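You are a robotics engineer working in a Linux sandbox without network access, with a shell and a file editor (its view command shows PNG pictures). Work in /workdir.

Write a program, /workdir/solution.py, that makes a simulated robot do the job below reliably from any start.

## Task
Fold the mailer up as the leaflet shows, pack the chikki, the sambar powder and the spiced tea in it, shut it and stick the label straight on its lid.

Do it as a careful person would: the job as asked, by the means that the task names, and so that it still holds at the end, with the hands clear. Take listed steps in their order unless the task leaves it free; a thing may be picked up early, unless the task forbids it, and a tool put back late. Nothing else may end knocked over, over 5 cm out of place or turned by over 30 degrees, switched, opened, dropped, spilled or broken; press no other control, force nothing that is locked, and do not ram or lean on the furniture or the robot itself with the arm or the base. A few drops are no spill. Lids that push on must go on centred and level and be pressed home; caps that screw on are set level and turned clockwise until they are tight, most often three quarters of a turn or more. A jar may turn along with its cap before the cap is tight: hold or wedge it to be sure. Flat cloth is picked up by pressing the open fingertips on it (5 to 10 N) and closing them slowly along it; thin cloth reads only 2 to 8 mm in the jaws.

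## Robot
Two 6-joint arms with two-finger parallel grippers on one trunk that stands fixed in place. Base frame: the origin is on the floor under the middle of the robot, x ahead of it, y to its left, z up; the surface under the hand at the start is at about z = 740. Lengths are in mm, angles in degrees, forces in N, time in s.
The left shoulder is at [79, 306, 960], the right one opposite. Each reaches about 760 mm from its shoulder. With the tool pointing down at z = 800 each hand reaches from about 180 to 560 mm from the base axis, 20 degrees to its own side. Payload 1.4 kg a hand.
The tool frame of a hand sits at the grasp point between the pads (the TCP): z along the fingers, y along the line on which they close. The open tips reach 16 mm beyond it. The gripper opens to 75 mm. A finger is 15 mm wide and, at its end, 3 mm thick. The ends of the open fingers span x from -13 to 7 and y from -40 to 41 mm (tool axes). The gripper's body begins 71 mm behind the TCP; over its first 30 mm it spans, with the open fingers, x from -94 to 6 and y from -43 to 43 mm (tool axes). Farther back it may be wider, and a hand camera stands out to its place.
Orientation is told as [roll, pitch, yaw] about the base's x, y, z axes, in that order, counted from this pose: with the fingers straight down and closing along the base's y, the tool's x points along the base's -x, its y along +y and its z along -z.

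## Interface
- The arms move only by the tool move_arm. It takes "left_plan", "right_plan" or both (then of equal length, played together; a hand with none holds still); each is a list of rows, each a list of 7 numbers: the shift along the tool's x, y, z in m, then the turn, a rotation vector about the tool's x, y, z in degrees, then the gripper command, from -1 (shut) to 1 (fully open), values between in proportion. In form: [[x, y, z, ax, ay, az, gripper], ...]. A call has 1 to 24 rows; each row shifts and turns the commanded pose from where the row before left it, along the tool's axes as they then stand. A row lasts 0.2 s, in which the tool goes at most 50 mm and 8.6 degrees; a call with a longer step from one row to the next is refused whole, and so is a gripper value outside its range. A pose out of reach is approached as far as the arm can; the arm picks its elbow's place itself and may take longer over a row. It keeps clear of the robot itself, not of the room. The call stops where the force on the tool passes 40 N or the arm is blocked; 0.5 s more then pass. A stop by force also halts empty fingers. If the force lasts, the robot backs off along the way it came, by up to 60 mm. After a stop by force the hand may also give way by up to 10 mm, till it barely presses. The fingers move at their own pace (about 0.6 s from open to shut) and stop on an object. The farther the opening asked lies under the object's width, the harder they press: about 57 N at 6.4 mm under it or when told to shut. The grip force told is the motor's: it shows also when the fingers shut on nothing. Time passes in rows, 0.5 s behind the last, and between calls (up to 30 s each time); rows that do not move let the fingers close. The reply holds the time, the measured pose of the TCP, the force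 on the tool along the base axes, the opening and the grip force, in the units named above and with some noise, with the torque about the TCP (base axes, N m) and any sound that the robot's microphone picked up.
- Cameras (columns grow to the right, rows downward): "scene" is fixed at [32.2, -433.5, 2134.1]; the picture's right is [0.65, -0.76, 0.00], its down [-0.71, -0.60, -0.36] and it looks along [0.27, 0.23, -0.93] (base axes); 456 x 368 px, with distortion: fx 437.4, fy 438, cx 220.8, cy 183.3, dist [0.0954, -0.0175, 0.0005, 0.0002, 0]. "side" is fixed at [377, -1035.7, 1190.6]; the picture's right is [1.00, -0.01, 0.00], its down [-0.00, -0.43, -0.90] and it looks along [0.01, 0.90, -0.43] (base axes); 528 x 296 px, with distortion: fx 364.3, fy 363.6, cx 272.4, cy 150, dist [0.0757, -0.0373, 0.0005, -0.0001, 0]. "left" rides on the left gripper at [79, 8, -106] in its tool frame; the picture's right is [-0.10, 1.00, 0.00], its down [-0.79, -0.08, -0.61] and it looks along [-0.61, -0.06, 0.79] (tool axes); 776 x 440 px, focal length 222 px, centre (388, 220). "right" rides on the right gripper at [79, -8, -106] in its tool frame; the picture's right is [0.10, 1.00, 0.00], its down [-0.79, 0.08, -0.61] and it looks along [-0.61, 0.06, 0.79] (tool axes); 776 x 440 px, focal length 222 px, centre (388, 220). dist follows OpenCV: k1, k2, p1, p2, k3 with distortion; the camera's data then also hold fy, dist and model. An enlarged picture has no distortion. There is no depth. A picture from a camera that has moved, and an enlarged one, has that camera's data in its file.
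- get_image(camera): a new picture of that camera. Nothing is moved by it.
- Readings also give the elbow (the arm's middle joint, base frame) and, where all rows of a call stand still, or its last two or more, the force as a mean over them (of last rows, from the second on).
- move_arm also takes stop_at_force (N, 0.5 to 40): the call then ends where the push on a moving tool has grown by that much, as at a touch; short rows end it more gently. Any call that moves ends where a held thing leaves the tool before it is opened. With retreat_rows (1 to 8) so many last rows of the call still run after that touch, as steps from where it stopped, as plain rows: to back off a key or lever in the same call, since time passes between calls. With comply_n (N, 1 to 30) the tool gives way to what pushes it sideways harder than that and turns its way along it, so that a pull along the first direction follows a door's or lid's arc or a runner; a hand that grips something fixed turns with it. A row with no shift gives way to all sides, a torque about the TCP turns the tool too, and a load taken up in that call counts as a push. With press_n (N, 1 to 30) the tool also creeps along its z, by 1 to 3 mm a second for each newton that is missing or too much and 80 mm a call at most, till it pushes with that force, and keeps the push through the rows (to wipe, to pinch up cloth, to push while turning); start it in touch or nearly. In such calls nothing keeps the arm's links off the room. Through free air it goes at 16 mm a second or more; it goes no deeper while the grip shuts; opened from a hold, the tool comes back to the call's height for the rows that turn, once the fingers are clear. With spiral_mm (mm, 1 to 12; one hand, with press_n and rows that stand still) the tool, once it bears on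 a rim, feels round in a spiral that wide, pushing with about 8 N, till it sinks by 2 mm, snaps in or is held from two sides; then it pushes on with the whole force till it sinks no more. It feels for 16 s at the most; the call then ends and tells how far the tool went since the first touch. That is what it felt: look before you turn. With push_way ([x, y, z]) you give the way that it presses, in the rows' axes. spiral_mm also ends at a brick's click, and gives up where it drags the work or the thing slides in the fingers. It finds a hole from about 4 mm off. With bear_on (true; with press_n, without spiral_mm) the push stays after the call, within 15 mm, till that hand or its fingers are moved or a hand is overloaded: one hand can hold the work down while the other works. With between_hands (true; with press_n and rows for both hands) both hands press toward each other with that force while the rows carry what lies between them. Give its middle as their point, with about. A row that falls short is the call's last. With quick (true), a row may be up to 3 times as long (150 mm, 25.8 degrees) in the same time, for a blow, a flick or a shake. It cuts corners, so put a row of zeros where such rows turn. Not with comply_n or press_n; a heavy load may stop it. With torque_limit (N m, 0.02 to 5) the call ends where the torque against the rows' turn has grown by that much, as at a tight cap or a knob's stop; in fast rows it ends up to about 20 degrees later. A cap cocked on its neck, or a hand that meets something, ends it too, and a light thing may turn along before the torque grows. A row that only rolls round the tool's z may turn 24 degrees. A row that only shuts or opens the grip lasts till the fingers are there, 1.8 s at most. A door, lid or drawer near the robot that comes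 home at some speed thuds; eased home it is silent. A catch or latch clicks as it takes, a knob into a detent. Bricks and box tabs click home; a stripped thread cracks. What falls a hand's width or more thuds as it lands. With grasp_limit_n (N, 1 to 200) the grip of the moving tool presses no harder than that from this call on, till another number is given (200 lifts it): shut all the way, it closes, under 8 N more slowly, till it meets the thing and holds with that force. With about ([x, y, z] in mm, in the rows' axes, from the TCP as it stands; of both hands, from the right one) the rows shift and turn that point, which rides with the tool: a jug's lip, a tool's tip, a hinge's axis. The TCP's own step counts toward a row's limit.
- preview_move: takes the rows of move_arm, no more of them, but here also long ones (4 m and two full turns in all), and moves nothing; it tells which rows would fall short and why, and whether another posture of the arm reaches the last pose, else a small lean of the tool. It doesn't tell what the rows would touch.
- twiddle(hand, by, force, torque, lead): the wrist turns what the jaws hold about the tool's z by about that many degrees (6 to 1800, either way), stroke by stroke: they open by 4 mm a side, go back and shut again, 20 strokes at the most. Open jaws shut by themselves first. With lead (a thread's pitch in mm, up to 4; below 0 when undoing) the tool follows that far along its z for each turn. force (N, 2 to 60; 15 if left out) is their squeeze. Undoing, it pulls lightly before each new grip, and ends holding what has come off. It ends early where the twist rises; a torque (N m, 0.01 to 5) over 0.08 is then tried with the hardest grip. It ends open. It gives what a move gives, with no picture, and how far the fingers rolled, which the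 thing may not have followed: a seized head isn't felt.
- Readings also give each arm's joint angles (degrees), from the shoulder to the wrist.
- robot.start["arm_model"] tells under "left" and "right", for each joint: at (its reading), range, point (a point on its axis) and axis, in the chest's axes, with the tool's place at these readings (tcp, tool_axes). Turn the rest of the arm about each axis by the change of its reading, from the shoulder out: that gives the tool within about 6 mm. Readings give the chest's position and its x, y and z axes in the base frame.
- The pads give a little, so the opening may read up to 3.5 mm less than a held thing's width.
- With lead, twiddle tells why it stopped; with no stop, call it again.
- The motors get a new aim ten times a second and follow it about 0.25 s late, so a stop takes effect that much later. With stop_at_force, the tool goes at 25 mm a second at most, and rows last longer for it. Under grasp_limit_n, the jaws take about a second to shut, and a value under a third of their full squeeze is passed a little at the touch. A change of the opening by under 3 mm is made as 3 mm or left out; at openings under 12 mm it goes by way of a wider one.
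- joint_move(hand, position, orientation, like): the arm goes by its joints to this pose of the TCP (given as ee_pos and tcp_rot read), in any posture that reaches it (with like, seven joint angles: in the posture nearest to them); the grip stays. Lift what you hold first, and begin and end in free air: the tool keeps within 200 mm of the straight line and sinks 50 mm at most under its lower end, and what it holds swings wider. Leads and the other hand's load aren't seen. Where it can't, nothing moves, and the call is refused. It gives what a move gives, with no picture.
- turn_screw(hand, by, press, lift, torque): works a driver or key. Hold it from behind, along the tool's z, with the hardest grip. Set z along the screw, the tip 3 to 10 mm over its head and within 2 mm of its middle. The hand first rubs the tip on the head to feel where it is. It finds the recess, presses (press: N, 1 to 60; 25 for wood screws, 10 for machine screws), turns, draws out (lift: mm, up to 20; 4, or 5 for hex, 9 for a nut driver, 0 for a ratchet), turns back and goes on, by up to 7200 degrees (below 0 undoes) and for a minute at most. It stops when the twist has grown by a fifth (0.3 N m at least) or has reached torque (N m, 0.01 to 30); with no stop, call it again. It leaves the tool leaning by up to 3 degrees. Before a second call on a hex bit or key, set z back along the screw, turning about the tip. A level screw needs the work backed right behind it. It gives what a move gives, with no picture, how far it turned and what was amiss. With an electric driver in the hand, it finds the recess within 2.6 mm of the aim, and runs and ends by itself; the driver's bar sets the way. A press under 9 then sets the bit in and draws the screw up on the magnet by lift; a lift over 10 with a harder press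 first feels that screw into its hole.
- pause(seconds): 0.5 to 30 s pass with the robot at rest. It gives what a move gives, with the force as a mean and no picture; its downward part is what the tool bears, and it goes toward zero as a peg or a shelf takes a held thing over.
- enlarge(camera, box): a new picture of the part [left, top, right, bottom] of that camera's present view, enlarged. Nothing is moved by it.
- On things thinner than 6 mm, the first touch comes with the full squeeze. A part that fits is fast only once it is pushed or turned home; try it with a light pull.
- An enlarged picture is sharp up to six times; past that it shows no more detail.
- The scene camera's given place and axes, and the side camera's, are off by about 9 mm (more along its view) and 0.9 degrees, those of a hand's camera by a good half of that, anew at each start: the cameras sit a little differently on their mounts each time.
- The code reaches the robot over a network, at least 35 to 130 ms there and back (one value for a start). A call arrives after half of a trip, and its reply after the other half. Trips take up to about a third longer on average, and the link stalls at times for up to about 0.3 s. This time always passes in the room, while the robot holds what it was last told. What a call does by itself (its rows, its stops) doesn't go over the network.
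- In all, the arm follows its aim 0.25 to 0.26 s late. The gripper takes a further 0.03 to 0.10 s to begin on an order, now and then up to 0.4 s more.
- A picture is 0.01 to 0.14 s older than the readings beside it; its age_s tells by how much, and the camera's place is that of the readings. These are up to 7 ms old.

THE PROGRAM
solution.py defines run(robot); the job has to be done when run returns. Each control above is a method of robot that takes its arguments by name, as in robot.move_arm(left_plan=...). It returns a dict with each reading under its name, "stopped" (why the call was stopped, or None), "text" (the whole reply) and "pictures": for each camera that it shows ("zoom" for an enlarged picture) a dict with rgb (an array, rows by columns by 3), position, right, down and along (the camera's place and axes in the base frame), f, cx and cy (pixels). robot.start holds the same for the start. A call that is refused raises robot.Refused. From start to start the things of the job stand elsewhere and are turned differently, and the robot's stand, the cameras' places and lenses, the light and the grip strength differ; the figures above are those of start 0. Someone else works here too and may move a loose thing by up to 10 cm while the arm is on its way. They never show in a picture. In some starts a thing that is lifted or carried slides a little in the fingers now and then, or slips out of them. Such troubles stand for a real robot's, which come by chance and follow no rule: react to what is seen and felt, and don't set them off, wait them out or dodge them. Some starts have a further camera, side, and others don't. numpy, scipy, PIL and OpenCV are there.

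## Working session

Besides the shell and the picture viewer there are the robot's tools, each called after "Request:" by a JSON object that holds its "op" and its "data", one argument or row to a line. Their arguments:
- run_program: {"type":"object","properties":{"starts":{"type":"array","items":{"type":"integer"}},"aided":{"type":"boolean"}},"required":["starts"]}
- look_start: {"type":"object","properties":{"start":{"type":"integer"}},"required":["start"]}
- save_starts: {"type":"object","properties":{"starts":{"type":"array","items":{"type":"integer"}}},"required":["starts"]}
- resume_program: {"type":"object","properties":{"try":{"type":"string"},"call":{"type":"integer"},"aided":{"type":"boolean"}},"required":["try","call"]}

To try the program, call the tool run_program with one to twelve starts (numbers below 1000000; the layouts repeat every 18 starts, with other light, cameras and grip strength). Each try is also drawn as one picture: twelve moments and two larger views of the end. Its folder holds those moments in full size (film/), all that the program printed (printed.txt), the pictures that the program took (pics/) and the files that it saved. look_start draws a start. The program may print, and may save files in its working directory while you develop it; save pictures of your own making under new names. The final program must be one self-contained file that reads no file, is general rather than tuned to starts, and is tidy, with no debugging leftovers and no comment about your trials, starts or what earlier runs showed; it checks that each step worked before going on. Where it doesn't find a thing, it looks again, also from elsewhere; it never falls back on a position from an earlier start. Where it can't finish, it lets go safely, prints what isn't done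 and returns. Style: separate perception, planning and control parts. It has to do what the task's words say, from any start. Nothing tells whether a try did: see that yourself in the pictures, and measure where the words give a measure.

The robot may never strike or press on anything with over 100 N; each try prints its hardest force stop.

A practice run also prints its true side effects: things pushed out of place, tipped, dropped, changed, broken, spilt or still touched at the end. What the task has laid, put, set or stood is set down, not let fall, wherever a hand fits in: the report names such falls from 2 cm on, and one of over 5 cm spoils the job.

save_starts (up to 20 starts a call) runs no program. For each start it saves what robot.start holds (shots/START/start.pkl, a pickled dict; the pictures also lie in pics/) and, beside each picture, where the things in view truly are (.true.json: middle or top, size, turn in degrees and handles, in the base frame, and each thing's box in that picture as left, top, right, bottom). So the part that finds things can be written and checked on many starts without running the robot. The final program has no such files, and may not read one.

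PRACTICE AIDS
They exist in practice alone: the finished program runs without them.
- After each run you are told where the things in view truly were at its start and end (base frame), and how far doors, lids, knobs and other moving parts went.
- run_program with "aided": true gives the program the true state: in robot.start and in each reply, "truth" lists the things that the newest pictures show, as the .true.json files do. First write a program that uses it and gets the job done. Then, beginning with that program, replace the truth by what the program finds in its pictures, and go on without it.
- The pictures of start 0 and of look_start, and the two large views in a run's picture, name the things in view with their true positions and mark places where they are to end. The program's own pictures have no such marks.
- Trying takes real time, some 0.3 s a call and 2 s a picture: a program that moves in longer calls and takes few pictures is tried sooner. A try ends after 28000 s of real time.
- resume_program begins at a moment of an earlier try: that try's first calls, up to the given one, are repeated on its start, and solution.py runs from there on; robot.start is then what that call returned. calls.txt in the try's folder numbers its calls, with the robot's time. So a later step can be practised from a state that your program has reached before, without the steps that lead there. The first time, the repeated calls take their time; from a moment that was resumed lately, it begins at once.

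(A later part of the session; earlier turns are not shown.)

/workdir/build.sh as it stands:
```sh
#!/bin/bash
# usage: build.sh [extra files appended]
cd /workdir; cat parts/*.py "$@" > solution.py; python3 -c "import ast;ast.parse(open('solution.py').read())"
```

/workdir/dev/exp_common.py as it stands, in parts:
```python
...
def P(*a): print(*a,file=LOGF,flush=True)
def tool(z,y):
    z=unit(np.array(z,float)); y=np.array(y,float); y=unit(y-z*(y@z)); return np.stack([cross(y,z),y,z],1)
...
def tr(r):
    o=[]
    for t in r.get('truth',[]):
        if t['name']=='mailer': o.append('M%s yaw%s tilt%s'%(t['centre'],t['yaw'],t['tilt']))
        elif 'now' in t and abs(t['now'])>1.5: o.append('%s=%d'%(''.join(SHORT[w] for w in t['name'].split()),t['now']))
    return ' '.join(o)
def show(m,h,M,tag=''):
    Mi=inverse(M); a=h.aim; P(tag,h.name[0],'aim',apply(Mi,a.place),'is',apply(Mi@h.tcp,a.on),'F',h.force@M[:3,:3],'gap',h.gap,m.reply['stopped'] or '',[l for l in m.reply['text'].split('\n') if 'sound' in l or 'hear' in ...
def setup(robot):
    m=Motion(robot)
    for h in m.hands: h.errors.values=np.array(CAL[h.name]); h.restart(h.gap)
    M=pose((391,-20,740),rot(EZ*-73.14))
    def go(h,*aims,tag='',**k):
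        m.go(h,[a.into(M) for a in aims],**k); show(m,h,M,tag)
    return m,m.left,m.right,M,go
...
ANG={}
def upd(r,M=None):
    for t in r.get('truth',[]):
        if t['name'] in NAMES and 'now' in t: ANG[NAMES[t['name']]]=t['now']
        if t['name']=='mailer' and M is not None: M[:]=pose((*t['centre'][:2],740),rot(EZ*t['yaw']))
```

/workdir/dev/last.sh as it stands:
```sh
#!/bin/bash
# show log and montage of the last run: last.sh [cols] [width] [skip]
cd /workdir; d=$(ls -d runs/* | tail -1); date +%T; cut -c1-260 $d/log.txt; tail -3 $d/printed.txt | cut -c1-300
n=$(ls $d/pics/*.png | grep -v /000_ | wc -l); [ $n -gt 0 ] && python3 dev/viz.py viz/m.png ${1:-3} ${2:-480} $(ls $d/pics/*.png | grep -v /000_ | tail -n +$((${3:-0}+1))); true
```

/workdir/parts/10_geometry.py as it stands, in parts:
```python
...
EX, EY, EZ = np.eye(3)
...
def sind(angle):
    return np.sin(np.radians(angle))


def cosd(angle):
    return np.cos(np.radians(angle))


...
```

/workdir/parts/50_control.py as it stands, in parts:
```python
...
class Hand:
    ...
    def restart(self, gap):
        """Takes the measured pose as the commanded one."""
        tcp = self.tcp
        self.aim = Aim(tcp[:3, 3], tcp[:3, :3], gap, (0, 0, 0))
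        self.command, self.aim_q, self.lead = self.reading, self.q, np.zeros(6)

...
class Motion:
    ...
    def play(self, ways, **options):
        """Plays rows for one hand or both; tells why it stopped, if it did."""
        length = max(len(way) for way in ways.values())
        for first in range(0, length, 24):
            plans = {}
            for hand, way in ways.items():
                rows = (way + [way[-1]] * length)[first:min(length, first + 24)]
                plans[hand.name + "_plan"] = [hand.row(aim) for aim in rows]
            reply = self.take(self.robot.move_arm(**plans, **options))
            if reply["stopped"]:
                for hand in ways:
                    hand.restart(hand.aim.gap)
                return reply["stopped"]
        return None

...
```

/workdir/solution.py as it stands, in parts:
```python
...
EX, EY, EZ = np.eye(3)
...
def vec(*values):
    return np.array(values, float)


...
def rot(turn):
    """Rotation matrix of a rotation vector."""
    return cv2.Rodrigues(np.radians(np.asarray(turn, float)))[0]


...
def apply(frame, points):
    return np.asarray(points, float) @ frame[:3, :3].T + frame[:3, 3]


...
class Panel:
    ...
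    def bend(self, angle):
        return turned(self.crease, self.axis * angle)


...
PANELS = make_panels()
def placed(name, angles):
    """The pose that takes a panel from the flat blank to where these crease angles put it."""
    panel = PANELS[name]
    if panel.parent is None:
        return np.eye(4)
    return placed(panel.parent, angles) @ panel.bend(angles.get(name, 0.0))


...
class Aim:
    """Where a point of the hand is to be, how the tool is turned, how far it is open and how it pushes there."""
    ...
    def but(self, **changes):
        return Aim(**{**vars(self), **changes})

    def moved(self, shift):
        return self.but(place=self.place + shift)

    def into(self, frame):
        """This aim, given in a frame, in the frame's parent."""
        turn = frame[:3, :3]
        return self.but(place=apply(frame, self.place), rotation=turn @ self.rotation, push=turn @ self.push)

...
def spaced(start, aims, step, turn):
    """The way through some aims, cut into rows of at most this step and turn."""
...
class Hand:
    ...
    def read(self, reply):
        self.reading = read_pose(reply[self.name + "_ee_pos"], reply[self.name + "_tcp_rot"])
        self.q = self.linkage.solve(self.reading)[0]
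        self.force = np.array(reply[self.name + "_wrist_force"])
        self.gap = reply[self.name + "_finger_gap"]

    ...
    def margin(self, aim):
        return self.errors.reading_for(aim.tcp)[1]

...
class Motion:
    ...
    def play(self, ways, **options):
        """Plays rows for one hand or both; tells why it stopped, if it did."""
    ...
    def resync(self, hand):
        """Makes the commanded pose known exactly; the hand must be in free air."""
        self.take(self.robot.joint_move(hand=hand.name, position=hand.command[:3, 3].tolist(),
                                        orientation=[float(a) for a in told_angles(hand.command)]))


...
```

```bash
cd /workdir && dev/last.sh 2 600
```

```text
07:29:58
-49.566040094285114
 l aim [ -75. -135.   12.] is [ -88.9 -166.6  101.7] F [-4.   1.   0.2] gap 74.9   M[391.0, -20.0, 741.0] yaw-73.0 tilt0
-- 10 13 -4 gap 64.8 9.3 [ 51.1 -59.9   2.8] [  50.9 -124.7    0.6]
0 10.7 64.8 7.2 [  51.1 -122.4   12.2]
1 10.7 64.4 6.3 [  50.9 -122.1   12.2]
2 10.7 64.4 6.8 [  50.9 -122.1   12.2]
3 10.7 64.4 7.4 [  50.9 -122.1   12.2]
4 10.7 64.4 6.7 [  50.8 -122.    12.2]
5 10.7 64.4 6.5 [  50.8 -122.    12.2]
M[390.0, -20.0, 742.0] yaw-73.0 tilt0
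-- 10 13 -2 gap 71.0 9.9 [ 52.4 -52.9   2.6] [  52.1 -123.9    1.7]
0 9.9 70.7 8.3 [  51.8 -122.5   11.9]
1 9.9 70.3 7.8 [  51.8 -122.2   12. ]
2 9.9 70.3 8.1 [  51.8 -122.2   12. ]
3 9.9 70.3 8.6 [  51.8 -122.2   12. ]
4 9.9 70.3 8.0 [  51.8 -122.2   12. ]
5 9.9 70.3 7.8 [  51.8 -122.2   12. ]
M[390.0, -20.0, 742.0] yaw-73.0 tilt0
-- 10 13 -7 gap 50.8 7.7 [ 51.7 -73.6   2.8] [  51.6 -124.3    0.3]
0 0.0 28.7 0.1 [  52.3 -102.4    8.6]
M[389.0, -20.0, 742.0] yaw-73.0 tilt0
-- 16 16 -4 gap 66.8 13.8 [ 52.8 -58.1   2.4] [  52.4 -124.9    0.3]
0 10.7 66.5 11.4 [  52.6 -122.4   12. ]
1 10.7 66.5 10.6 [  52.5 -122.1   11.9]
2 11.0 66.5 10.9 [  51.8 -122.6   12.2]
3 11.2 66.5 10.9 [  52.3 -122.3   12.3]
4 11.2 66.5 10.6 [  52.3 -122.3   12.3]
5 11.2 66.5 10.5 [  52.3 -122.3   12.3]
M[389.0, -20.0, 742.0] yaw-73.0 tilt0
-- 6 13 -4 gap 66.8 7.8 [ 53.  -57.8   2.6] [  52.4 -124.5    0.6]
0 10.6 66.5 5.8 [  52.1 -122.8   12.4]
1 10.6 66.5 6.0 [  51.9 -122.5   12.3]
2 10.6 66.5 5.5 [  52.  -122.4   12.3]
3 10.6 66.5 5.2 [  52.  -122.4   12.3]
4 10.6 66.5 5.7 [  52.  -122.4   12.3]
5 10.6 66.5 5.7 [  52.  -122.4   12.3]
M[388.0, -21.0, 742.0] yaw-73.0 tilt0
-- 16 10 -4 gap 59.5 10.4 [ 51.6 -62.1   3.3] [  51.7 -121.6    1.3]
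0 11.0 59.5 10.0 [  50.9 -119.9   12.9]
M[390.0, -20.0, 742.0] yaw-73.0 tilt0
```

View /workdir/viz/m.png

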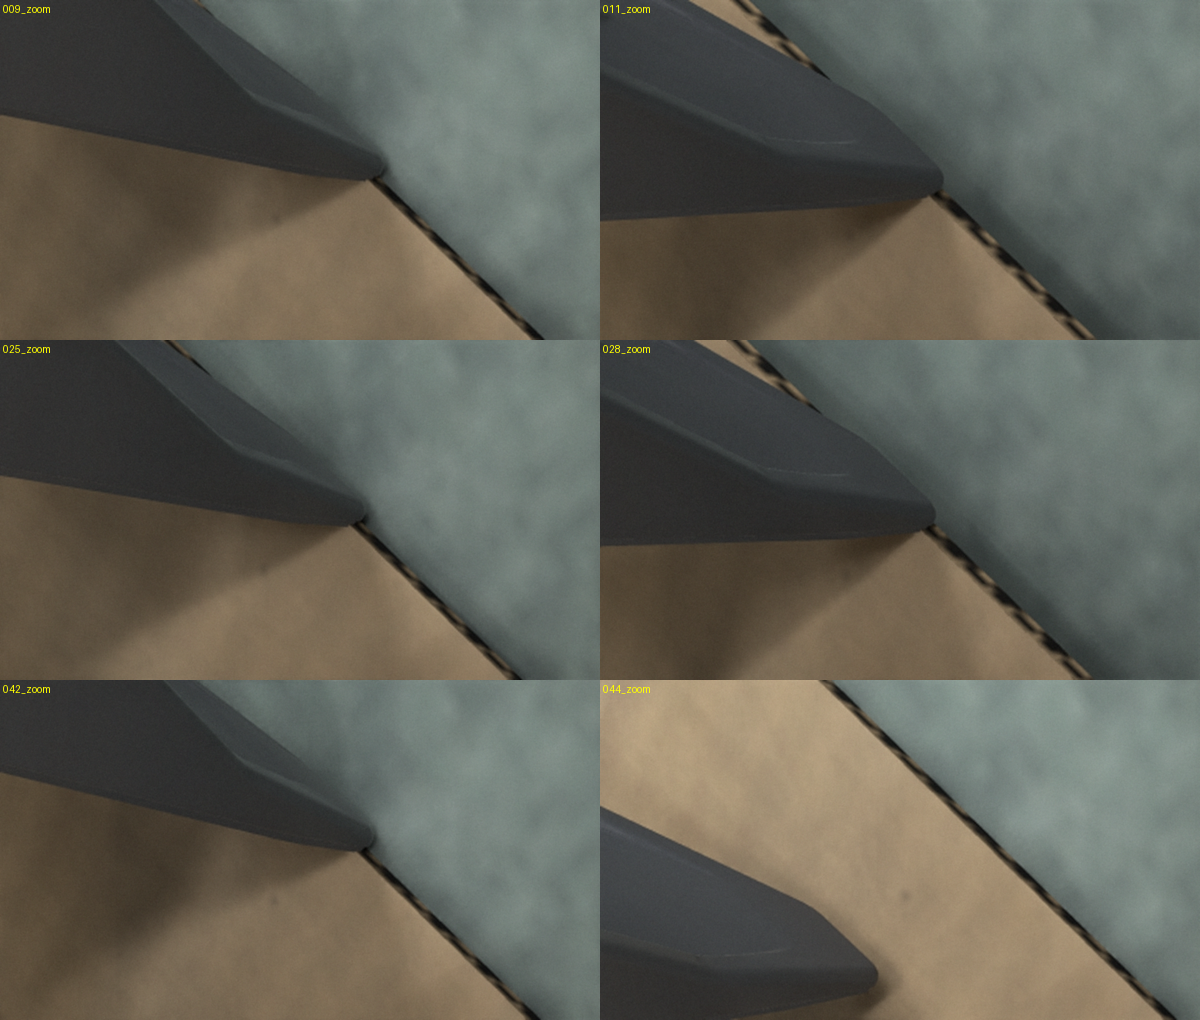

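```bash
cd /workdir && cat >> dev/exp_common.py <<'EOF'
def pinch_lift(m,h,M,name,angles,along,width,top,lean=0,flip=1,lim=12,press=12,inset=7,log=True):
    """flip: +1 if the tool's y points toward the crease"""
    p=PANELS[name]; gap=width-inset+7
    parent=placed(p.parent,angles)
    y=-p.out*flip
    Rt=rot(p.axis*-3)@rot(p.out*lean)@tool((0,0,-1),y)
    A=p.crease+p.axis*along+p.out*inset+EZ*1.5
    def at_(th,g,force,dz=0,onA=1):
        a=Aim(A+p.out*(gap-g*0)*0,Rt,g,(0,flip*(width-inset)/2 if g==0 else flip*gap/2,16)).into(parent@p.bend(th))
        on=a.on*vec(1,onA,1); a=a.but(on=on,place=apply(a.tcp,on))
        return a.but(push=(0,0,-force)).moved((0,0,dz)).into(M)
    if log: P('margins',[round(h.margin(at_(t,gap,0))) for t in (0,top/2,top)])
    m.go(h,[at_(0,gap,0,50),at_(0,gap,0,10)])
    m.go(h,[at_(0,gap,0,-1),at_(0,gap,press,0,0.6)],step=4); show(m,h,M,'press')
    m.play({h:[at_(0,0,press,0,0.7)]*7},grasp_limit_n=lim); show(m,h,M,'shut'); P(m.reply[h.name+'_grip_force'])
    m.go(h,[at_(t,0,press) for t in np.linspace(0,top,int(top/4)+1)]); show(m,h,M,'rock'); P(m.reply[h.name+'_grip_force'])
    m.play({h:spaced(h.aim,[at_(top-10,0,press/2),at_(top-12,gap+8,3),at_(top-12,gap+8,0,25),at_(top-20,gap+8,0,60)],20,5)},grasp_limit_n=200); show(m,h,M,'off')
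EOF
cat > dev/e1.py <<'EOF'
def run(robot):
    m,L,R,M,go=setup(robot)
    m.resync(R)
    pinch_lift(m,R,M,'front',{},-50,62.3,36,inset=5)
    go(R,Aim((40,-90,90),tool((0,0,-1),(0,1,0)),75))
    r=robot.get_image(camera='right'); P(tr(r)); upd(r,M)
    th=ANG['front']
    if th<10: return
    g=Aim((40,-59-40,1.5),tool((0,1,0),(0,0,1)),26)
    def G(th,**k): return g.but(**k).into(placed('front',{'front':th}))
    g0=G(45,gap=44); g0=g0.moved(vec(0,-4,-4))
    P(R.margin(g0.into(M)),apply(g0.tcp,(0,-22,16)))
    go(R,g0.moved((0,-35,45)),g0.moved((0,-25,2)),g0)
    go(R,G(45,gap=0),G(45,gap=0),G(45,gap=0)); th=45
    for top in (70,90,100,110):
        go(R,*[G(a,gap=0).but(push=(0,0,-2)) for a in np.arange(max(th,45),top+1,5)],tag=top)
        m.play({R:[G(top-8,gap=50).into(M)]*3}); show(m,R,M)
        r=robot.get_image(camera='right'); P(tr(r)); upd(r,M); th=ANG['front']
        go(R,G(th,gap=50),G(th,gap=0))
    go(R,G(th,gap=0).moved((0,0,30)),step=5,tag='lift')
    r=robot.get_image(camera='scene'); P(tr(r))
    go(R,G(th,gap=0).moved((0,0,90)),step=8,tag='lift')
    r=robot.get_image(camera='scene'); P(tr(r)); P([(t['name'],t['centre']) for t in r['truth'] if 'centre' in t])
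    go(R,G(th,gap=0),step=8)
    go(R,G(th,gap=40),G(th,gap=40).moved((0,0,60)))
    r=robot.get_image(camera='right'); P(tr(r))
EOF
./build.sh dev/exp_common.py dev/e1.py; python3 -c "
exec(open('solution.py').read()); print(PANELS['front'].axis)"
```

```text
[-1.  0.  0.]
```

Request:
{"op": "run_program", "data": {
  "starts": [10],
  "aided": true
}}

```text
start 10: the program ran to its end; ended at 16 s after 8 calls; force stops 0; side effects: none; picture: runs/014_start10/film.png
truly, at the start (base frame, mm): mailer middle [391.0, -20.0, 741.0], turned -73.0 degrees; chikki middle [373.0, -516.0, 749.0], turned -139.0 degrees; mailer inside top [395.0, -19.0, 743.0], turned -73.0 degrees; sambar powder middle [370.0, 331.0, 751.0], turned 179.0 degrees; spiced tea middle [294.0, -304.0, 751.0], turned -154.0 degrees; label middle [545.0, -311.0, 815.0], turned -74.0 degrees; mailer right front ear middle [341.0, -162.0, 741.0], turned to -0.0 degrees (shut 90.0, open 0.0); mailer right wall top middle [439.0, -178.0, 741.0], turned to 0.0 degrees (shut 90.0, open 0.0); mailer right inner wall middle [449.0, -210.0, 741.0], turned to 0.0 degrees (shut 90.0, open 0.0); mailer right outer wall middle [429.0, -144.0, 741.0], turned to -0.0 degrees (shut 90.0, open 0.0); mailer left inner wall middle [333.0, 170.0, 741.0], turned to 0.0 degrees (shut 90.0, open 0.0); mailer front wall middle [304.0, -46.0, 741.0], turned to 0.0 degrees (shut 90.0, open 0.0); mailer left wall top middle [343.0, 138.0, 741.0], turned to 0.0 degrees (shut 90.0, open 0.0); mailer right back ear middle [511.0, -110.0, 741.0], turned to 0.0 degrees (shut 90.0, open 0.0); label feeder middle [581.0, -300.0, 777.0], turned -74.0 degrees; mailer left outer wall middle [353.0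, 104.0, 741.0], turned to -0.0 degrees (shut 90.0, open 0.0)
truly, at the end (base frame, mm): mailer middle [390.0, -19.0, 742.0], turned -73.0 degrees; chikki middle [373.0, -516.0, 749.0], turned -139.0 degrees; mailer inside top [394.0, -18.0, 743.0], turned -73.0 degrees; sambar powder middle [370.0, 331.0, 751.0], turned 179.0 degrees; spiced tea middle [294.0, -304.0, 751.0], turned -154.0 degrees; label middle [545.0, -311.0, 815.0], turned -74.0 degrees; mailer front wall middle [304.0, -46.0, 747.0], turned to 9.4 degrees (shut 90.0, open 0.0); mailer right front ear middle [342.0, -162.0, 746.0], turned to 0.2 degrees (shut 90.0, open 0.0); mailer right outer wall middle [429.0, -143.0, 742.0], turned to 0.4 degrees (shut 90.0, open 0.0); mailer right wall top middle [439.0, -177.0, 742.0], turned to -0.0 degrees (shut 90.0, open 0.0); mailer left front ear middle [269.0, 70.0, 746.0], turned to 0.0 degrees (shut 90.0, open 0.0); mailer right inner wall middle [450.0, -209.0, 742.0], turned to -0.0 degrees (shut 90.0, open 0.0); mailer back wall middle [477.0, 8.0, 742.0], turned to -0.2 degrees (shut 90.0, open 0.0); mailer left outer wall middle [351.0, 105.0, 742.0], turned to 0.5 degrees (shut 90.0, open 0.0); mailer right back ear middle [511.0, -108.0, 742.0], turned to 0.0 degrees (shut 90.0, open 0.0); mailer left wall top middle [341.0, 138.0, 742.0], turned to 0.0 degrees (shut 90.0, open 0.0)
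truly, parts that move: mailer right front ear turns from 90 (shut) to 0 (open) degrees: -0 at the start, -0 to 0.2 on the way, 0.2 at the end; mailer right wall top turns from 90 (shut) to 0 (open) degrees: 0 at the start, 0 to 0 on the way, -0 at the end; mailer right inner wall turns from 90 (shut) to 0 (open) degrees: 0 at the start, 0 to 0 on the way, -0 at the end; mailer right outer wall turns from 90 (shut) to 0 (open) degrees: -0 at the start, -0 to 0.4 on the way, 0.4 at the end; mailer left inner wall turns from 90 (shut) to 0 (open) degrees: 0 at the start, 0 to 0 on the way, 0 at the end; mailer front wall turns from 90 (shut) to 0 (open) degrees: 0 at the start, 0 to 35.1 on the way, 9.4 at the end; mailer left wall top turns from 90 (shut) to 0 (open) degrees: 0 at the start, 0 to 0 on the way, 0 at the end; mailer right back ear turns from 90 (shut) to 0 (open) degrees: 0 at the start, 0 to 0 on the way, 0 at the end
```

```bash
cd /workdir && dev/last.sh 3 480
```

```text
07:32:45
margins [14, 17, 9]
press r aim [ 50.  -76.8   2.3] is [ 50.9 -80.8   2.7] F [-0.3 -0.5 11.4] gap 65.8   M[391.0, -20.0, 741.0] yaw-73.0 tilt0
shut r aim [ 50.  -72.6   2.6] is [ 51.9 -75.6   2.7] F [ 0.  -2.3 13.7] gap 56.0   M[390.0, -20.0, 742.0] yaw-73.0 tilt0
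11.8
rock r aim [ 50.  -62.2   5.7] is [ 51.8 -63.3   5.9] F [ 2.4 -5.  11.7] gap 55.6   M[390.0, -20.0, 741.0] yaw-73.0 tilt0 f=35
10.7
off r aim [ 50.  -63.4  64.3] is [ 50.5 -64.6  64.5] F [ 0.1  2.3 -1. ] gap 72.1   M[390.0, -19.0, 742.0] yaw-73.0 tilt0 f=9
 r aim [ 40. -90.  90.] is [ 40.2 -91.1  89.2] F [1.4 1.  0.2] gap 74.9   M[390.0, -19.0, 742.0] yaw-73.0 tilt0 f=9
M[390.0, -19.0, 742.0] yaw-73.0 tilt0 f=9
```

```bash
cd /workdir && python3 - <<'EOF'
s=open('dev/exp_common.py').read()
s=s.replace("[at_(top-10,0,press/2),at_(top-12,gap+8,3),at_(top-12,gap+8,0,25),at_(top-20,gap+8,0,60)]","[at_(top,0,0),at_(top,0,0,4),at_(top,gap+8,0,12),at_(top-12,gap+8,0,30),at_(top-20,gap+8,0,60)]")
open('dev/exp_common.py','w').write(s)
s=open('dev/e1.py').read()
s=s.replace('if th<10','if th<7')
open('dev/e1.py','w').write(s)
EOF
./build.sh dev/exp_common.py dev/e1.py
```

```text
(no output)
```

Request:
{"op": "run_program", "data": {
  "starts": [10],
  "aided": true
}}

```text
start 10: the program crashed; ended at 22 s after 12 calls; force stops 0; side effects: none; picture: runs/015_start10/film.png
truly, at the start (base frame, mm): mailer middle [391.0, -20.0, 741.0], turned -73.0 degrees; chikki middle [373.0, -516.0, 749.0], turned -139.0 degrees; mailer inside top [395.0, -19.0, 743.0], turned -73.0 degrees; sambar powder middle [370.0, 331.0, 751.0], turned 179.0 degrees; spiced tea middle [294.0, -304.0, 751.0], turned -154.0 degrees; label middle [545.0, -311.0, 815.0], turned -74.0 degrees; mailer right front ear middle [341.0, -162.0, 741.0], turned to -0.0 degrees (shut 90.0, open 0.0); mailer right wall top middle [439.0, -178.0, 741.0], turned to 0.0 degrees (shut 90.0, open 0.0); mailer right inner wall middle [449.0, -210.0, 741.0], turned to 0.0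 degrees (shut 90.0, open 0.0); mailer right outer wall middle [429.0, -144.0, 741.0], turned to -0.0 degrees (shut 90.0, open 0.0); mailer left inner wall middle [333.0, 170.0, 741.0], turned to 0.0 degrees (shut 90.0, open 0.0); mailer front wall middle [304.0, -46.0, 741.0], turned to 0.0 degrees (shut 90.0, open 0.0); mailer left wall top middle [343.0, 138.0, 741.0], turned to 0.0 degrees (shut 90.0, open 0.0); mailer right back ear middle [511.0, -110.0, 741.0], turned to 0.0 degrees (shut 90.0, open 0.0); label feeder middle [581.0, -300.0, 777.0], turned -74.0 degrees; mailer left outer wall middle [353.0, 104.0, 741.0], turned to -0.0 degrees (shut 90.0, open 0.0)
truly, at the end (base frame, mm): mailer middle [391.0, -19.0, 742.0], turned -73.0 degrees; chikki middle [373.0, -516.0, 749.0], turned -139.0 degrees; mailer inside top [395.0, -18.0, 743.0], turned -73.0 degrees; sambar powder middle [370.0, 331.0, 751.0], turned 179.0 degrees; spiced tea middle [294.0, -304.0, 751.0], turned -154.0 degrees; label middle [545.0, -311.0, 815.0], turned -74.0 degrees; mailer front wall middle [305.0, -46.0, 746.0], turned to 9.3 degrees (shut 90.0, open 0.0); mailer right front ear middle [342.0, -161.0, 746.0], turned to 0.0 degrees (shut 90.0, open 0.0); mailer right outer wall middle [429.0, -144.0, 742.0], turned to 0.2 degrees (shut 90.0, open 0.0); mailer left front ear middle [270.0, 70.0, 746.0], turned to 0.0 degrees (shut 90.0, open 0.0); mailer right wall top middle [440.0, -177.0, 742.0], turned to -0.0 degrees (shut 90.0, open 0.0); mailer right inner wall middle [450.0, -210.0, 742.0], turned to -0.0 degrees (shut 90.0, open 0.0); mailer left outer wall middle [353.0, 105.0, 742.0], turned to 0.1 degrees (shut 90.0, open 0.0); mailer back wall middle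 [478.0, 7.0, 742.0], turned to -0.5 degrees (shut 90.0, open 0.0); mailer right back ear middle [512.0, -109.0, 742.0], turned to 0.0 degrees (shut 90.0, open 0.0); mailer left wall top middle [342.0, 138.0, 742.0], turned to -0.0 degrees (shut 90.0, open 0.0)
truly, parts that move: mailer right front ear turns from 90 (shut) to 0 (open) degrees: -0 at the start, -0 to -0 on the way, 0 at the end; mailer right wall top turns from 90 (shut) to 0 (open) degrees: 0 at the start, 0 to 0 on the way, -0 at the end; mailer right inner wall turns from 90 (shut) to 0 (open) degrees: 0 at the start, 0 to 0 on the way, -0 at the end; mailer right outer wall turns from 90 (shut) to 0 (open) degrees: -0 at the start, -0 to 0.2 on the way, 0.2 at the end; mailer left inner wall turns from 90 (shut) to 0 (open) degrees: 0 at the start, 0 to 0 on the way, 0 at the end; mailer front wall turns from 90 (shut) to 0 (open) degrees: 0 at the start, 0 to 35.5 on the way, 9.3 at the end; mailer left wall top turns from 90 (shut) to 0 (open) degrees: 0 at the start, 0 to 0 on the way, -0 at the end; mailer right back ear turns from 90 (shut) to 0 (open) degrees: 0 at the start, 0 to 0 on the way, 0 at the end
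Traceback (most recent call last):
  File "solution.py", line 466, in run
    m.play({R:[G(top-8,gap=50).into(M)]*3}); show(m,R,M)
    ~~~~~~^^^^^^^^^^^^^^^^^^^^^^^^^^^^^^^^^
  File "solution.py", line 384, in play
    reply = self.take(self.robot.move_arm(**plans, **options))
                      ~~~~~~~~~~~~~~~~~~~^^^^^^^^^^^^^^^^^^^^
Refused: row 1 steps farther than a row can; nothing moved
```

```bash
cd /workdir && dev/last.sh 3 480
```

```text
07:34:18
margins [14, 17, 9]
press r aim [ 50.  -76.8   2.3] is [ 51.8 -80.3   2.8] F [-1.2  1.7 11.4] gap 65.8   M[391.0, -20.0, 741.0] yaw-73.0 tilt0
shut r aim [ 50.  -72.6   2.6] is [ 52.  -75.7   2.7] F [ 0.  -2.4 13.8] gap 55.6   M[390.0, -20.0, 741.0] yaw-73.0 tilt0
11.6
rock r aim [ 50.  -62.2   5.7] is [ 51.4 -63.6   6. ] F [ 2.4 -5.2 11.8] gap 55.6   M[390.0, -20.0, 741.0] yaw-73.0 tilt0 f=35
10.5
off r aim [ 50.  -63.4  64.3] is [ 49.6 -63.9  65.6] F [-0.1  3.6 -1.1] gap 72.4   M[391.0, -19.0, 742.0] yaw-73.0 tilt0 f=9
 r aim [ 40. -90.  90.] is [ 39.8 -90.8  89.7] F [1.4 1.  0.3] gap 74.9   M[391.0, -19.0, 742.0] yaw-73.0 tilt0 f=9
M[391.0, -19.0, 742.0] yaw-73.0 tilt0 f=9
9.943546256327622 [  40.  -106.8   10.2]
 r aim [ 40.  -91.3  25.8] is [  40.1 -124.6   49.3] F [1.4 0.7 3.6] gap 44.1   M[391.0, -19.0, 742.0] yaw-73.0 tilt0 f=9
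 r aim [ 40.  -87.3  29.8] is [  39.8 -121.5   55.5] F [ 0.6  0.2 -1.3] gap 0.0   M[391.0, -19.0, 742.0] yaw-73.0 tilt0 f=9
70 r aim [ 40.  -72.7  39.1] is [  43.3 -114.6   57.2] F [-0.2 -3.  -1. ] gap 0.0   M[391.0, -19.0, 742.0] yaw-73.0 tilt0 f=9
Refused: row 1 steps farther than a row can; nothing moved
```

```bash
cd /workdir && python3 - <<'EOF'
s=open('dev/exp_common.py').read()
s=s.replace("inset=7,log=True)","inset=5,log=True,wait=0)")
s=s.replace("    m.play({h:spaced(h.aim,[at_(top,0,0),","    if wait: m.robot.pause(seconds=wait)\n    m.play({h:spaced(h.aim,[at_(top,0,0),")
s=s.replace("def setup(robot):","""def lean_tool(s,lean,pitch=0):
    '''jaws along Y_m, camera toward side s, leaning toward the camera; pitch>0: fingers point toward +Y'''
    return rot(EX*pitch)@rot(EY*s*lean)@tool((0,0,-1),(0,s,0))
def setup(robot):""")
s=s.replace("[l for l in m.reply['text'].split('\\n') if 'sound' in l or 'hear' in l] or ''","[l[:200] for l in m.reply['text'].split('\\n') if any(w in l for w in ('sound','hear','short','clear','reach'))] or ''")
open('dev/exp_common.py','w').write(s)
EOF
cat > dev/e1.py <<'EOF'
def run(robot):
    m,L,R,M,go=setup(robot)
    m.resync(R); m.resync(L)
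    pinch_lift(m,R,M,'front',{},-50,62.3,36,wait=15)
    Rr=lean_tool(1,30)
    go(R,Aim((60,-130,70),Rr,0))
    r=robot.get_image(camera='right'); P(tr(r)); upd(r,M)
    hold=Aim((-15,62,3),lean_tool(-1,35),75,(7,0,16))
    go(L,hold.moved((0,0,80)),hold.moved((0,0,10)))
    go(L,hold.moved((0,0,-1)),hold.but(push=(0,0,-13)),step=4)
    def F(th,over,force):
        edge=apply(placed('front',{'front':th}),(35,-121.3,0))
        if th<=90: p=edge-EZ*over
        else: p=apply(placed('front',{'front':th}),(35,-121.3+over,0))
        return Aim(p,Rr,0,(7,3,16),(0,force*max(cosd(th),0.3),0))
    for top in (60,90,105,120,150):
        th=ANG['front']; over=min(62*sind(th)-2,16)
        go(R,F(th,over,0).moved((0,-12,30)),F(th,over,0).moved((0,-12,0)))
        go(R,F(th,over,0),F(th,over,4),*[F(a,over,4) for a in np.arange(th,top+2,4)],step=8,tag=top)
        go(R,*[F(a,over,0).moved((0,-3,0)) for a in np.arange(top,th+5,-6)],F(th+5,over,0).moved((0,-15,5)),step=10,tag='back')
        r=robot.get_image(camera='right'); P(tr(r)); upd(r,M)
    for k in range(2):
        robot.pause(seconds=20); r=robot.get_image(camera='scene'); P(tr(r))
EOF
./build.sh dev/exp_common.py dev/e1.py
```

```text
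(no output)
```

Request:
{"op": "run_program", "data": {
  "starts": [10],
  "aided": true
}}

```text
start 10: the program ran to its end; ended at 134 s after 40 calls; force stops 0; side effects: parcel is still touched; parcel left side is still touched; picture: runs/016_start10/film.png
truly, at the start (base frame, mm): mailer middle [391.0, -20.0, 741.0], turned -73.0 degrees; chikki middle [373.0, -516.0, 749.0], turned -139.0 degrees; mailer inside top [395.0, -19.0, 743.0], turned -73.0 degrees; sambar powder middle [370.0, 331.0, 751.0], turned 179.0 degrees; spiced tea middle [294.0, -304.0, 751.0], turned -154.0 degrees; label middle [545.0, -311.0, 815.0], turned -74.0 degrees; mailer right front ear middle [341.0, -162.0, 741.0], turned to -0.0 degrees (shut 90.0, open 0.0); mailer right wall top middle [439.0, -178.0, 741.0], turned to 0.0 degrees (shut 90.0, open 0.0); mailer right inner wall middle [449.0, -210.0, 741.0], turned to 0.0 degrees (shut 90.0, open 0.0); mailer right outer wall middle [429.0, -144.0, 741.0], turned to -0.0 degrees (shut 90.0, open 0.0); mailer left inner wall middle [333.0, 170.0, 741.0], turned to 0.0 degrees (shut 90.0, open 0.0); mailer front wall middle [304.0, -46.0, 741.0], turned to 0.0 degrees (shut 90.0, open 0.0); mailer left wall top middle [343.0, 138.0, 741.0], turned to 0.0 degrees (shut 90.0, open 0.0); mailer right back ear middle [511.0, -110.0, 741.0], turned to 0.0 degrees (shut 90.0, open 0.0); label feeder middle [581.0, -300.0, 777.0], turned -74.0 degrees; mailer left outer wall middle [353.0, 104.0, 741.0], turned to -0.0 degrees (shut 90.0, open 0.0)
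truly, at the end (base frame, mm): mailer middle [400.0, -24.0, 741.0], turned -72.0 degrees; chikki middle [373.0, -516.0, 749.0], turned -139.0 degrees; mailer inside top [403.0, -23.0, 743.0], turned -72.0 degrees; sambar powder middle [370.0, 331.0, 751.0], turned 179.0 degrees; spiced tea middle [294.0, -304.0, 751.0], turned -154.0 degrees; label middle [545.0, -311.0, 815.0], turned -74.0 degrees; mailer back wall middle [486.0, 4.0, 741.0], turned to 0.0 degrees (shut 90.0, open 0.0); mailer front wall middle [334.0, -46.0, 771.0], turned to 71.8 degrees (shut 90.0, open 0.0); mailer right front ear middle [373.0, -161.0, 770.0], turned to 0.7 degrees (shut 90.0, open 0.0); mailer left back ear middle [446.0, 119.0, 742.0], turned to 0.9 degrees (shut 90.0, open 0.0); mailer left outer wall middle [359.0, 99.0, 741.0], turned to -0.0 degrees (shut 90.0, open 0.0); mailer lid middle [570.0, 32.0, 742.0], turned to -0.0 degrees (shut 90.0, open 0.0); mailer left wall top middle [347.0, 132.0, 741.0], turned to 0.3 degrees (shut 90.0, open 0.0); mailer left front ear middle [296.0, 69.0, 770.0], turned to -1.1 degrees (shut 90.0, open 0.0); mailer right outer wall middle [441.0, -148.0, 741.0], turned to 0.0 degrees (shut 90.0, open 0.0); mailer left lid wing middle [536.0, 137.0, 742.0], turned to 0.8 degrees (shut 90.0, open 0.0)
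truly, parts that move: mailer right front ear turns from 90 (shut) to 0 (open) degrees: -0 at the start, -3.3 to 10.2 on the way, 0.7 at the end; mailer right wall top turns from 90 (shut) to 0 (open) degrees: 0 at the start, 0 to 2.1 on the way, 1.2 at the end; mailer right inner wall turns from 90 (shut) to 0 (open) degrees: 0 at the start, 0 to 0 on the way, -0 at the end; mailer right outer wall turns from 90 (shut) to 0 (open) degrees: -0 at the start, -2.6 to 0.6 on the way, 0 at the end; mailer left inner wall turns from 90 (shut) to 0 (open) degrees: 0 at the start, 0 to 0 on the way, 0 at the end; mailer front wall turns from 90 (shut) to 0 (open) degrees: 0 at the start, 0 to 136.4 on the way, 71.8 at the end; mailer left wall top turns from 90 (shut) to 0 (open) degrees: 0 at the start, 0 to 0.3 on the way, 0.3 at the end; mailer right back ear turns from 90 (shut) to 0 (open) degrees: 0 at the start, 0 to 0 on the way, 0 at the end
```

```bash
cd /workdir && dev/last.sh 3 480
```

```text
07:40:46
margins [14, 17, 9]
press r aim [ 50.  -76.8   2.3] is [ 52.  -80.5   2.9] F [ 0.3  1.  11.8] gap 65.8   M[391.0, -20.0, 741.0] yaw-73.0 tilt0
shut r aim [ 50.  -72.6   2.6] is [ 51.7 -75.8   2.8] F [ 0.8 -1.4 14.8] gap 56.0   M[390.0, -20.0, 742.0] yaw-73.0 tilt0
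11.8
rock r aim [ 50.  -62.2   5.7] is [ 52.2 -63.4   6.3] F [ 0.8 -5.  12.7] gap 55.6   M[390.0, -20.0, 741.0] yaw-73.0 tilt0 f=35
11.4
off r aim [ 50.  -63.4  64.3] is [ 51.6 -63.1  65.9] F [-0.5  3.5 -1.3] gap 72.4   M[393.0, -19.0, 742.0] yaw-73.0 tilt0 f=16
 r aim [  60. -130.   70.] is [  59.9 -130.3   71.2] F [-0.1  1.9 -0.6] gap 0.0   M[393.0, -19.0, 742.0] yaw-73.0 tilt0 f=16
M[393.0, -19.0, 742.0] yaw-73.0 tilt0 f=16
 l aim [-15.  62.  13.] is [-14.7  41.7  21.3] F [-2.3 -2.   4.5] gap 74.9   M[395.0, -21.0, 741.0] yaw-73.0 tilt0 f=16
 l aim [-15.  62.   3.] is [-13.8  42.7  16.3] F [-1.8  1.5 19.7] gap 74.5   M[397.0, -25.0, 741.0] yaw-73.0 tilt0 f=16
 r aim [  35.  -131.2    2.1] is [  34.8 -133.1    9.1] F [ 6.4 -1.6 10.6] gap 0.0   M[397.0, -25.0, 741.0] yaw-73.0 tilt0 f=16
60 r aim [ 35.  -91.3  39.5] is [  35.6 -107.7   38.6] F [ 1.8 -5.6 -0.1] gap 0.0   M[398.0, -25.0, 741.0] yaw-72.0 tilt0 f=30
back r aim [  35.  -132.6   12.3] is [  34.4 -129.1   14.2] F [-0.5  0.7 -1.5] gap 0.0   M[398.0, -25.0, 741.0] yaw-72.0 tilt0 f=11
M[398.0, -25.0, 741.0] yaw-72.0 tilt0 f=11
 r aim [  35.  -132.4    2.1] is [  34.5 -130.7    9.1] F [ 2.2 -2.7  8.1] gap 0.0   M[398.0, -25.0, 741.0] yaw-72.0 tilt0 f=11
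90 r aim [ 35.  -59.4  53.8] is [ 34.8 -98.6  49.9] F [  2.1 -10.7   2.4] gap 0.0   M[399.0, -24.0, 741.0] yaw-72.0 tilt0 f=50
back r aim [  35.  -134.2   12.4] is [  36.3 -136.3   10.3] F [0.4 0.7 0.9] gap 0.0   M[399.0, -24.0, 741.0] yaw-72.0 tilt0 f=16
M[399.0, -24.0, 741.0] yaw-72.0 tilt0 f=16
 r aim [  35.  -131.1    2.2] is [  35.7 -129.7    9. ] F [ 4.6 -3.7  9.6] gap 0.0   M[399.0, -24.0, 741.0] yaw-72.0 tilt0 f=16
105 r aim [ 35.  -48.6  46.7] is [ 35.2 -53.6  51.5] F [ 1.  -4.6  3.9] gap 0.0   M[399.0, -24.0, 741.0] yaw-72.0 tilt0 f=104
back r aim [  35.  -132.4   12.3] is [  34.5 -134.9   12.8] F [ 0.6  1.3 -1. ] gap 0.0   M[399.0, -24.0, 741.0] yaw-72.0 tilt0 f=39
M[399.0, -24.0, 741.0] yaw-72.0 tilt0 f=39
 r aim [  35.  -120.3   23.6] is [  34.6 -123.3   22.5] F [ 0.2 -0.7  1.1] gap 0.0   M[399.0, -24.0, 741.0] yaw-72.0 tilt0 f=39
120 r aim [ 35.  -37.8  42.7] is [ 34.4 -48.4  44.8] F [ 0.1 -6.2  2.6] gap 0.0   M[399.0, -24.0, 743.0] yaw-72.0 tilt1 f=112 Rfear=10 Rout=-2 Rtop=2
back r aim [  35.  -119.8   32.8] is [  34.2 -120.8   32.7] F [ 0.3  1.6 -1.1] gap 0.0   M[399.0, -24.0, 741.0] yaw-72.0 tilt0 f=58
M[399.0, -24.0, 741.0] yaw-72.0 tilt0 f=58
 r aim [  35.  -104.8   37.8] is [  33.5 -106.8   39.9] F [ 1.3  2.2 -1. ] gap 0.0   M[399.0, -24.0, 741.0] yaw-72.0 tilt0 f=58
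150 r aim [ 35.  -19.4  25.6] is [ 32.1 -30.2  36.2] F [ 1.4 -6.3  5.8] gap 0.0   M[400.0, -24.0, 741.0] yaw-72.0 tilt0 f=136 Rfear=-3 Lfear=-3
back r aim [  35.  -103.1   45.6] is [  33.8 -105.1   46.5] F [ 0.2  0.6 -1.2] gap 0.0   M[400.0, -24.0, 741.0] yaw-72.0 tilt0 f=71
M[400.0, -24.0, 741.0] yaw-72.0 tilt0 f=71
M[400.0, -24.0, 741.0] yaw-72.0 tilt0 f=71
M[400.0, -24.0, 741.0] yaw-72.0 tilt0 f=71
```

```bash
cd /workdir && python3 - <<'EOF'
s=open('dev/exp_common.py').read()
s=s.replace("@tool((0,0,-1),(0,s,0))","@tool((0,0,-1),(0,-s,0))")
open('dev/exp_common.py','w').write(s)
EOF
cat > dev/e1.py <<'EOF'
def run(robot):
    m,L,R,M,go=setup(robot)
    m.resync(R); m.resync(L)
    pinch_lift(m,R,M,'front',{},-50,62.3,42,wait=5,flip=-1,lean=0)
    Rr=lean_tool(1,30,10)
    go(R,Aim((60,-130,70),Rr,0))
    r=robot.get_image(camera='right'); P(tr(r)); upd(r,M)
    hold=Aim((-15,45,3),lean_tool(-1,35),75,(7,0,16))
    P(L.margin(hold.into(M)))
    go(L,hold.moved((0,0,80)),hold.moved((0,0,10)))
    go(L,hold.moved((0,0,-1)),hold.but(push=(0,0,-14)),step=4)
    def F(th,over,force):
        edge=apply(placed('front',{'front':th}),(35,-121.3,0))
        if th<=90: p=edge-EZ*over
        else: p=apply(placed('front',{'front':th}),(35,-121.3+over,0))
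        return Aim(p,Rr,0,(7,-3,16),(0,force*max(sind(th),0.6),force*min(cosd(th),0)))
    for top,wait in ((90,0),(90,2),(90,6),(90,20),(120,0),(120,5),(120,20),(140,5),(160,5)):
        th=ANG['front']; over=min(62*sind(th)-4,14)
        go(R,F(th,over,0).moved((0,-12,30)),F(th,over,0).moved((0,-12,0)),F(th,over,0),F(th,over,3),*[F(a,over,3+2*(a>80)) for a in np.linspace(th,top,int((top-th)/7)+2)],step=12,tag=(top,wait))
        if wait: P(tr(robot.pause(seconds=wait)))
        a=F(top,over,0)
        m.go(R,[x.into(M) for x in (a.moved((0,-10,8)),a.but(place=(35,-115,62)),a.but(place=(35,-130,70)))],step=25)
        upd(m.reply,M); P('   rest',ANG['front'],tr(m.reply))
EOF
./build.sh dev/exp_common.py dev/e1.py
```

```text
(no output)
```

Request:
{"op": "run_program", "data": {
  "starts": [10],
  "aided": true
}}

```text
start 10: the program ran to its end; ended at 162 s after 41 calls; force stops 1, the hardest at 40 N; side effects: parcel is still touched; picture: runs/017_start10/film.png
truly, at the start (base frame, mm): mailer middle [391.0, -20.0, 741.0], turned -73.0 degrees; chikki middle [373.0, -516.0, 749.0], turned -139.0 degrees; mailer inside top [395.0, -19.0, 743.0], turned -73.0 degrees; sambar powder middle [370.0, 331.0, 751.0], turned 179.0 degrees; spiced tea middle [294.0, -304.0, 751.0], turned -154.0 degrees; label middle [545.0, -311.0, 815.0], turned -74.0 degrees; mailer right front ear middle [341.0, -162.0, 741.0], turned to -0.0 degrees (shut 90.0, open 0.0); mailer right wall top middle [439.0, -178.0, 741.0], turned to 0.0 degrees (shut 90.0, open 0.0); mailer right inner wall middle [449.0, -210.0, 741.0], turned to 0.0 degrees (shut 90.0, open 0.0); mailer right outer wall middle [429.0, -144.0, 741.0], turned to -0.0 degrees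 (shut 90.0, open 0.0); mailer left inner wall middle [333.0, 170.0, 741.0], turned to 0.0 degrees (shut 90.0, open 0.0); mailer front wall middle [304.0, -46.0, 741.0], turned to 0.0 degrees (shut 90.0, open 0.0); mailer left wall top middle [343.0, 138.0, 741.0], turned to 0.0 degrees (shut 90.0, open 0.0); mailer right back ear middle [511.0, -110.0, 741.0], turned to 0.0 degrees (shut 90.0, open 0.0); label feeder middle [581.0, -300.0, 777.0], turned -74.0 degrees; mailer left outer wall middle [353.0, 104.0, 741.0], turned to -0.0 degrees (shut 90.0, open 0.0)
truly, at the end (base frame, mm): mailer middle [411.0, -10.0, 741.0], turned -69.0 degrees; chikki middle [373.0, -516.0, 749.0], turned -139.0 degrees; mailer inside top [414.0, -8.0, 743.0], turned -69.0 degrees; sambar powder middle [370.0, 331.0, 751.0], turned 179.0 degrees; spiced tea middle [294.0, -304.0, 751.0], turned -154.0 degrees; label middle [545.0, -311.0, 815.0], turned -74.0 degrees; mailer back wall middle [495.0, 23.0, 741.0], turned to 0.0 degrees (shut 90.0, open 0.0); mailer front wall middle [327.0, -42.0, 748.0], turned to 12.1 degrees (shut 90.0, open 0.0); mailer right front ear middle [371.0, -155.0, 748.0], turned to 0.0 degrees (shut 90.0, open 0.0); mailer left back ear middle [451.0, 135.0, 742.0], turned to 0.2 degrees (shut 90.0, open 0.0); mailer left outer wall middle [364.0, 112.0, 742.0], turned to 0.2 degrees (shut 90.0, open 0.0); mailer lid middle [578.0, 54.0, 742.0], turned to 0.0 degrees (shut 90.0, open 0.0); mailer left wall top middle [352.0, 144.0, 742.0], turned to -0.1 degrees (shut 90.0, open 0.0); mailer right back ear middle [537.0, -91.0, 742.0], turned to 0.0 degrees (shut 90.0, open 0.0); mailer right outer wall middle [457.0, -131.0, 742.0], turned to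 0.1 degrees (shut 90.0, open 0.0); mailer left front ear middle [285.0, 72.0, 748.0], turned to -0.0 degrees (shut 90.0, open 0.0)
truly, parts that move: mailer right front ear turns from 90 (shut) to 0 (open) degrees: -0 at the start, -0 to -0 on the way, 0 at the end; mailer right wall top turns from 90 (shut) to 0 (open) degrees: 0 at the start, -0.1 to 0 on the way, -0.1 at the end; mailer right inner wall turns from 90 (shut) to 0 (open) degrees: 0 at the start, -0.1 to 0 on the way, -0.1 at the end; mailer right outer wall turns from 90 (shut) to 0 (open) degrees: -0 at the start, -0 to 0.6 on the way, 0.1 at the end; mailer left inner wall turns from 90 (shut) to 0 (open) degrees: 0 at the start, 0 to 0 on the way, 0 at the end; mailer front wall turns from 90 (shut) to 0 (open) degrees: 0 at the start, 0 to 15.7 on the way, 12.1 at the end; mailer left wall top turns from 90 (shut) to 0 (open) degrees: 0 at the start, -0.1 to 0 on the way, -0.1 at the end; mailer right back ear turns from 90 (shut) to 0 (open) degrees: 0 at the start, 0 to 0 on the way, 0 at the end
```

```bash
cd /workdir && dev/last.sh 3 480
```

```text
07:48:48
margins [56, 29, -6]
press r aim [ 50.  -76.8   2.3] is [ 50.1 -79.1   3. ] F [-0.4  4.2 11.7] gap 65.8   M[391.0, -20.0, 741.0] yaw-73.0 tilt0
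shut r aim [ 50.  -72.6   2.6] is [ 52.  -76.2   2.6] F [ 0.5 -2.4 13.5] gap 56.7   M[389.0, -21.0, 742.0] yaw-73.0 tilt0
12.8
rock r aim [ 54.8 -85.7  40.3] is [ 54.8 -85.7  40.3] F [-1.4  3.1  0.7] gap 54.2 stopped in row 11 (right hand): the force on the tool passed its limit at 40 N (the readings are from after the stop); the commanded pose is now the measured one  M[392.0, -20.0,
0.1
off r aim [ 50.  -63.1  64.8] is [ 54.  -65.7   4.8] F [ 0.4 -0.1 -0.9] gap 0.0  ['right hand out of reach, approached as far as the arm can: row 1 (row 1: joint 4 at its end (1 is at the shoulder); short by 45.0 mm and 8.0 degrees)'] M[392.0, -20.0, 742.0] ya
 r aim [  60. -130.   70.] is [  61.2 -120.1   30.6] F [-0.4  3.2 -0.9] gap 0.0   M[392.0, -20.0, 742.0] yaw-74.0 tilt0 f=10
M[392.0, -20.0, 742.0] yaw-74.0 tilt0 f=10
68.30707961175338
 l aim [-15.  45.  13.] is [-18.9  45.2  12. ] F [-3.2 -3.2  2.5] gap 74.9   M[392.0, -20.0, 742.0] yaw-74.0 tilt0 f=10
 l aim [-15.  45.   3.] is [-19.2  43.7   1.4] F [-2.7 -1.4 14.7] gap 74.9   M[392.0, -20.0, 741.0] yaw-74.0 tilt0 f=10
(90, 0) r aim [ 35.  -60.5  56.4] is [  43.2 -121.9    0.1] F [ -0.8 -16.    7.2] gap 0.0   M[394.0, -19.0, 741.0] yaw-73.0 tilt0 f=9
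   rest 15.6 M[394.0, -19.0, 741.0] yaw-73.0 tilt0 f=15
(90, 2) r aim [ 35.  -60.5  51.1] is [  37.9 -125.5   -0.1] F [ -0.6 -13.9   7.3] gap 0.0   M[395.0, -19.0, 741.0] yaw-73.0 tilt0 f=14
M[395.0, -19.0, 741.0] yaw-73.0 tilt0 f=14
   rest 15.6 M[395.0, -19.0, 741.0] yaw-73.0 tilt0 f=15
(90, 6) r aim [ 35.  -60.5  51.1] is [  39.2 -124.6   -0.3] F [ -0.  -15.2  10.1] gap 0.0   M[396.0, -18.0, 741.0] yaw-73.0 tilt0 f=14
M[397.0, -18.0, 741.0] yaw-73.0 tilt0 f=14
   rest 15.7 M[397.0, -18.0, 741.0] yaw-73.0 tilt0 f=15
(90, 20) r aim [ 35.  -60.5  51. ] is [  38.  -125.2   -0.3] F [ -0.2 -15.7   8.3] gap 0.0   M[398.0, -17.0, 741.0] yaw-72.0 tilt0 f=14
M[398.0, -17.0, 741.0] yaw-72.0 tilt0 f=14
   rest 15.7 M[398.0, -17.0, 741.0] yaw-72.0 tilt0 f=15
(120, 0) r aim [ 35.  -35.5  45.1] is [  37.3 -125.9   -1.4] F [ -0.1 -15.   14.8] gap 0.0   M[400.0, -16.0, 741.0] yaw-72.0 tilt0 f=13
   rest 15.6 M[400.0, -16.0, 741.0] yaw-72.0 tilt0 f=15
(120, 5) r aim [ 35.  -35.5  45.2] is [  39.3 -125.5   -1.4] F [ -0.4 -16.8  14.6] gap 0.0   M[402.0, -15.0, 741.0] yaw-71.0 tilt0 f=13
M[402.0, -15.0, 741.0] yaw-71.0 tilt0 f=13
   rest 15.7 M[402.0, -15.0, 741.0] yaw-71.0 tilt0 f=15
(120, 20) r aim [ 35.  -35.5  45.1] is [  39.  -125.5   -1.3] F [  0.7 -15.5  15.1] gap 0.0   M[405.0, -13.0, 741.0] yaw-71.0 tilt0 f=13
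M[405.0, -14.0, 741.0] yaw-71.0 tilt0 f=13
   rest 15.7 M[405.0, -14.0, 741.0] yaw-71.0 tilt0 f=15
(140, 5) r aim [ 35.  -22.   34.5] is [  38.3 -126.4   -2.2] F [  0.9 -12.5  20.8] gap 0.0   M[407.0, -12.0, 741.0] yaw-70.0 tilt0 f=12
M[407.0, -12.0, 741.0] yaw-70.0 tilt0 f=12
   rest 15.3 M[408.0, -12.0, 741.0] yaw-70.0 tilt0 f=15
(160, 5) r aim [ 35.  -12.6  20. ] is [  40.9 -126.7   -3.1] F [  2.7 -13.   27.5] gap 0.0   M[411.0, -10.0, 741.0] yaw-69.0 tilt0 f=12
M[411.0, -10.0, 741.0] yaw-69.0 tilt0 f=12
   rest 12.1 M[411.0, -10.0, 741.0] yaw-69.0 tilt0 f=12
```

```bash
cd /workdir && python3 - <<'EOF'
s=open('parts/50_control.py').read()
s=s.replace('''            if reply["stopped"]:
                for hand in ways:
                    hand.restart(hand.aim.gap)
                return reply["stopped"]
''','''            if reply["stopped"] or "now the measured one" in reply["text"]:
                for hand in ways:
                    hand.restart(hand.aim.gap)
                return reply["stopped"] or "a pose was out of reach"
''')
open('parts/50_control.py','w').write(s)
s=open('dev/e1.py').read()
s=s.replace("-50,62.3,42,wait=5,flip=-1,lean=0","-50,62.3,36,wait=5")
open('dev/e1.py','w').write(s)
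s=open('dev/exp_common.py').read()
s=s.replace("[l[:200] for l","[l[:400] for l")
s=s.replace("        m.go(h,[a.into(M) for a in aims],**k); show(m,h,M,tag)","        lo=min(h.margin(a.into(M)) for a in aims)\n        why=m.go(h,[a.into(M) for a in aims],**k); show(m,h,M,str(tag)+('' if lo>8 else ' MARGIN %d'%lo))\n        if why and not k: P(m.reply['text']); raise SystemExit")
open('dev/exp_common.py','w').write(s)
EOF
sed -i 's/cut -c1-260/cut -c1-420/' dev/last.sh
./build.sh dev/exp_common.py dev/e1.py
```

```text
(no output)
```

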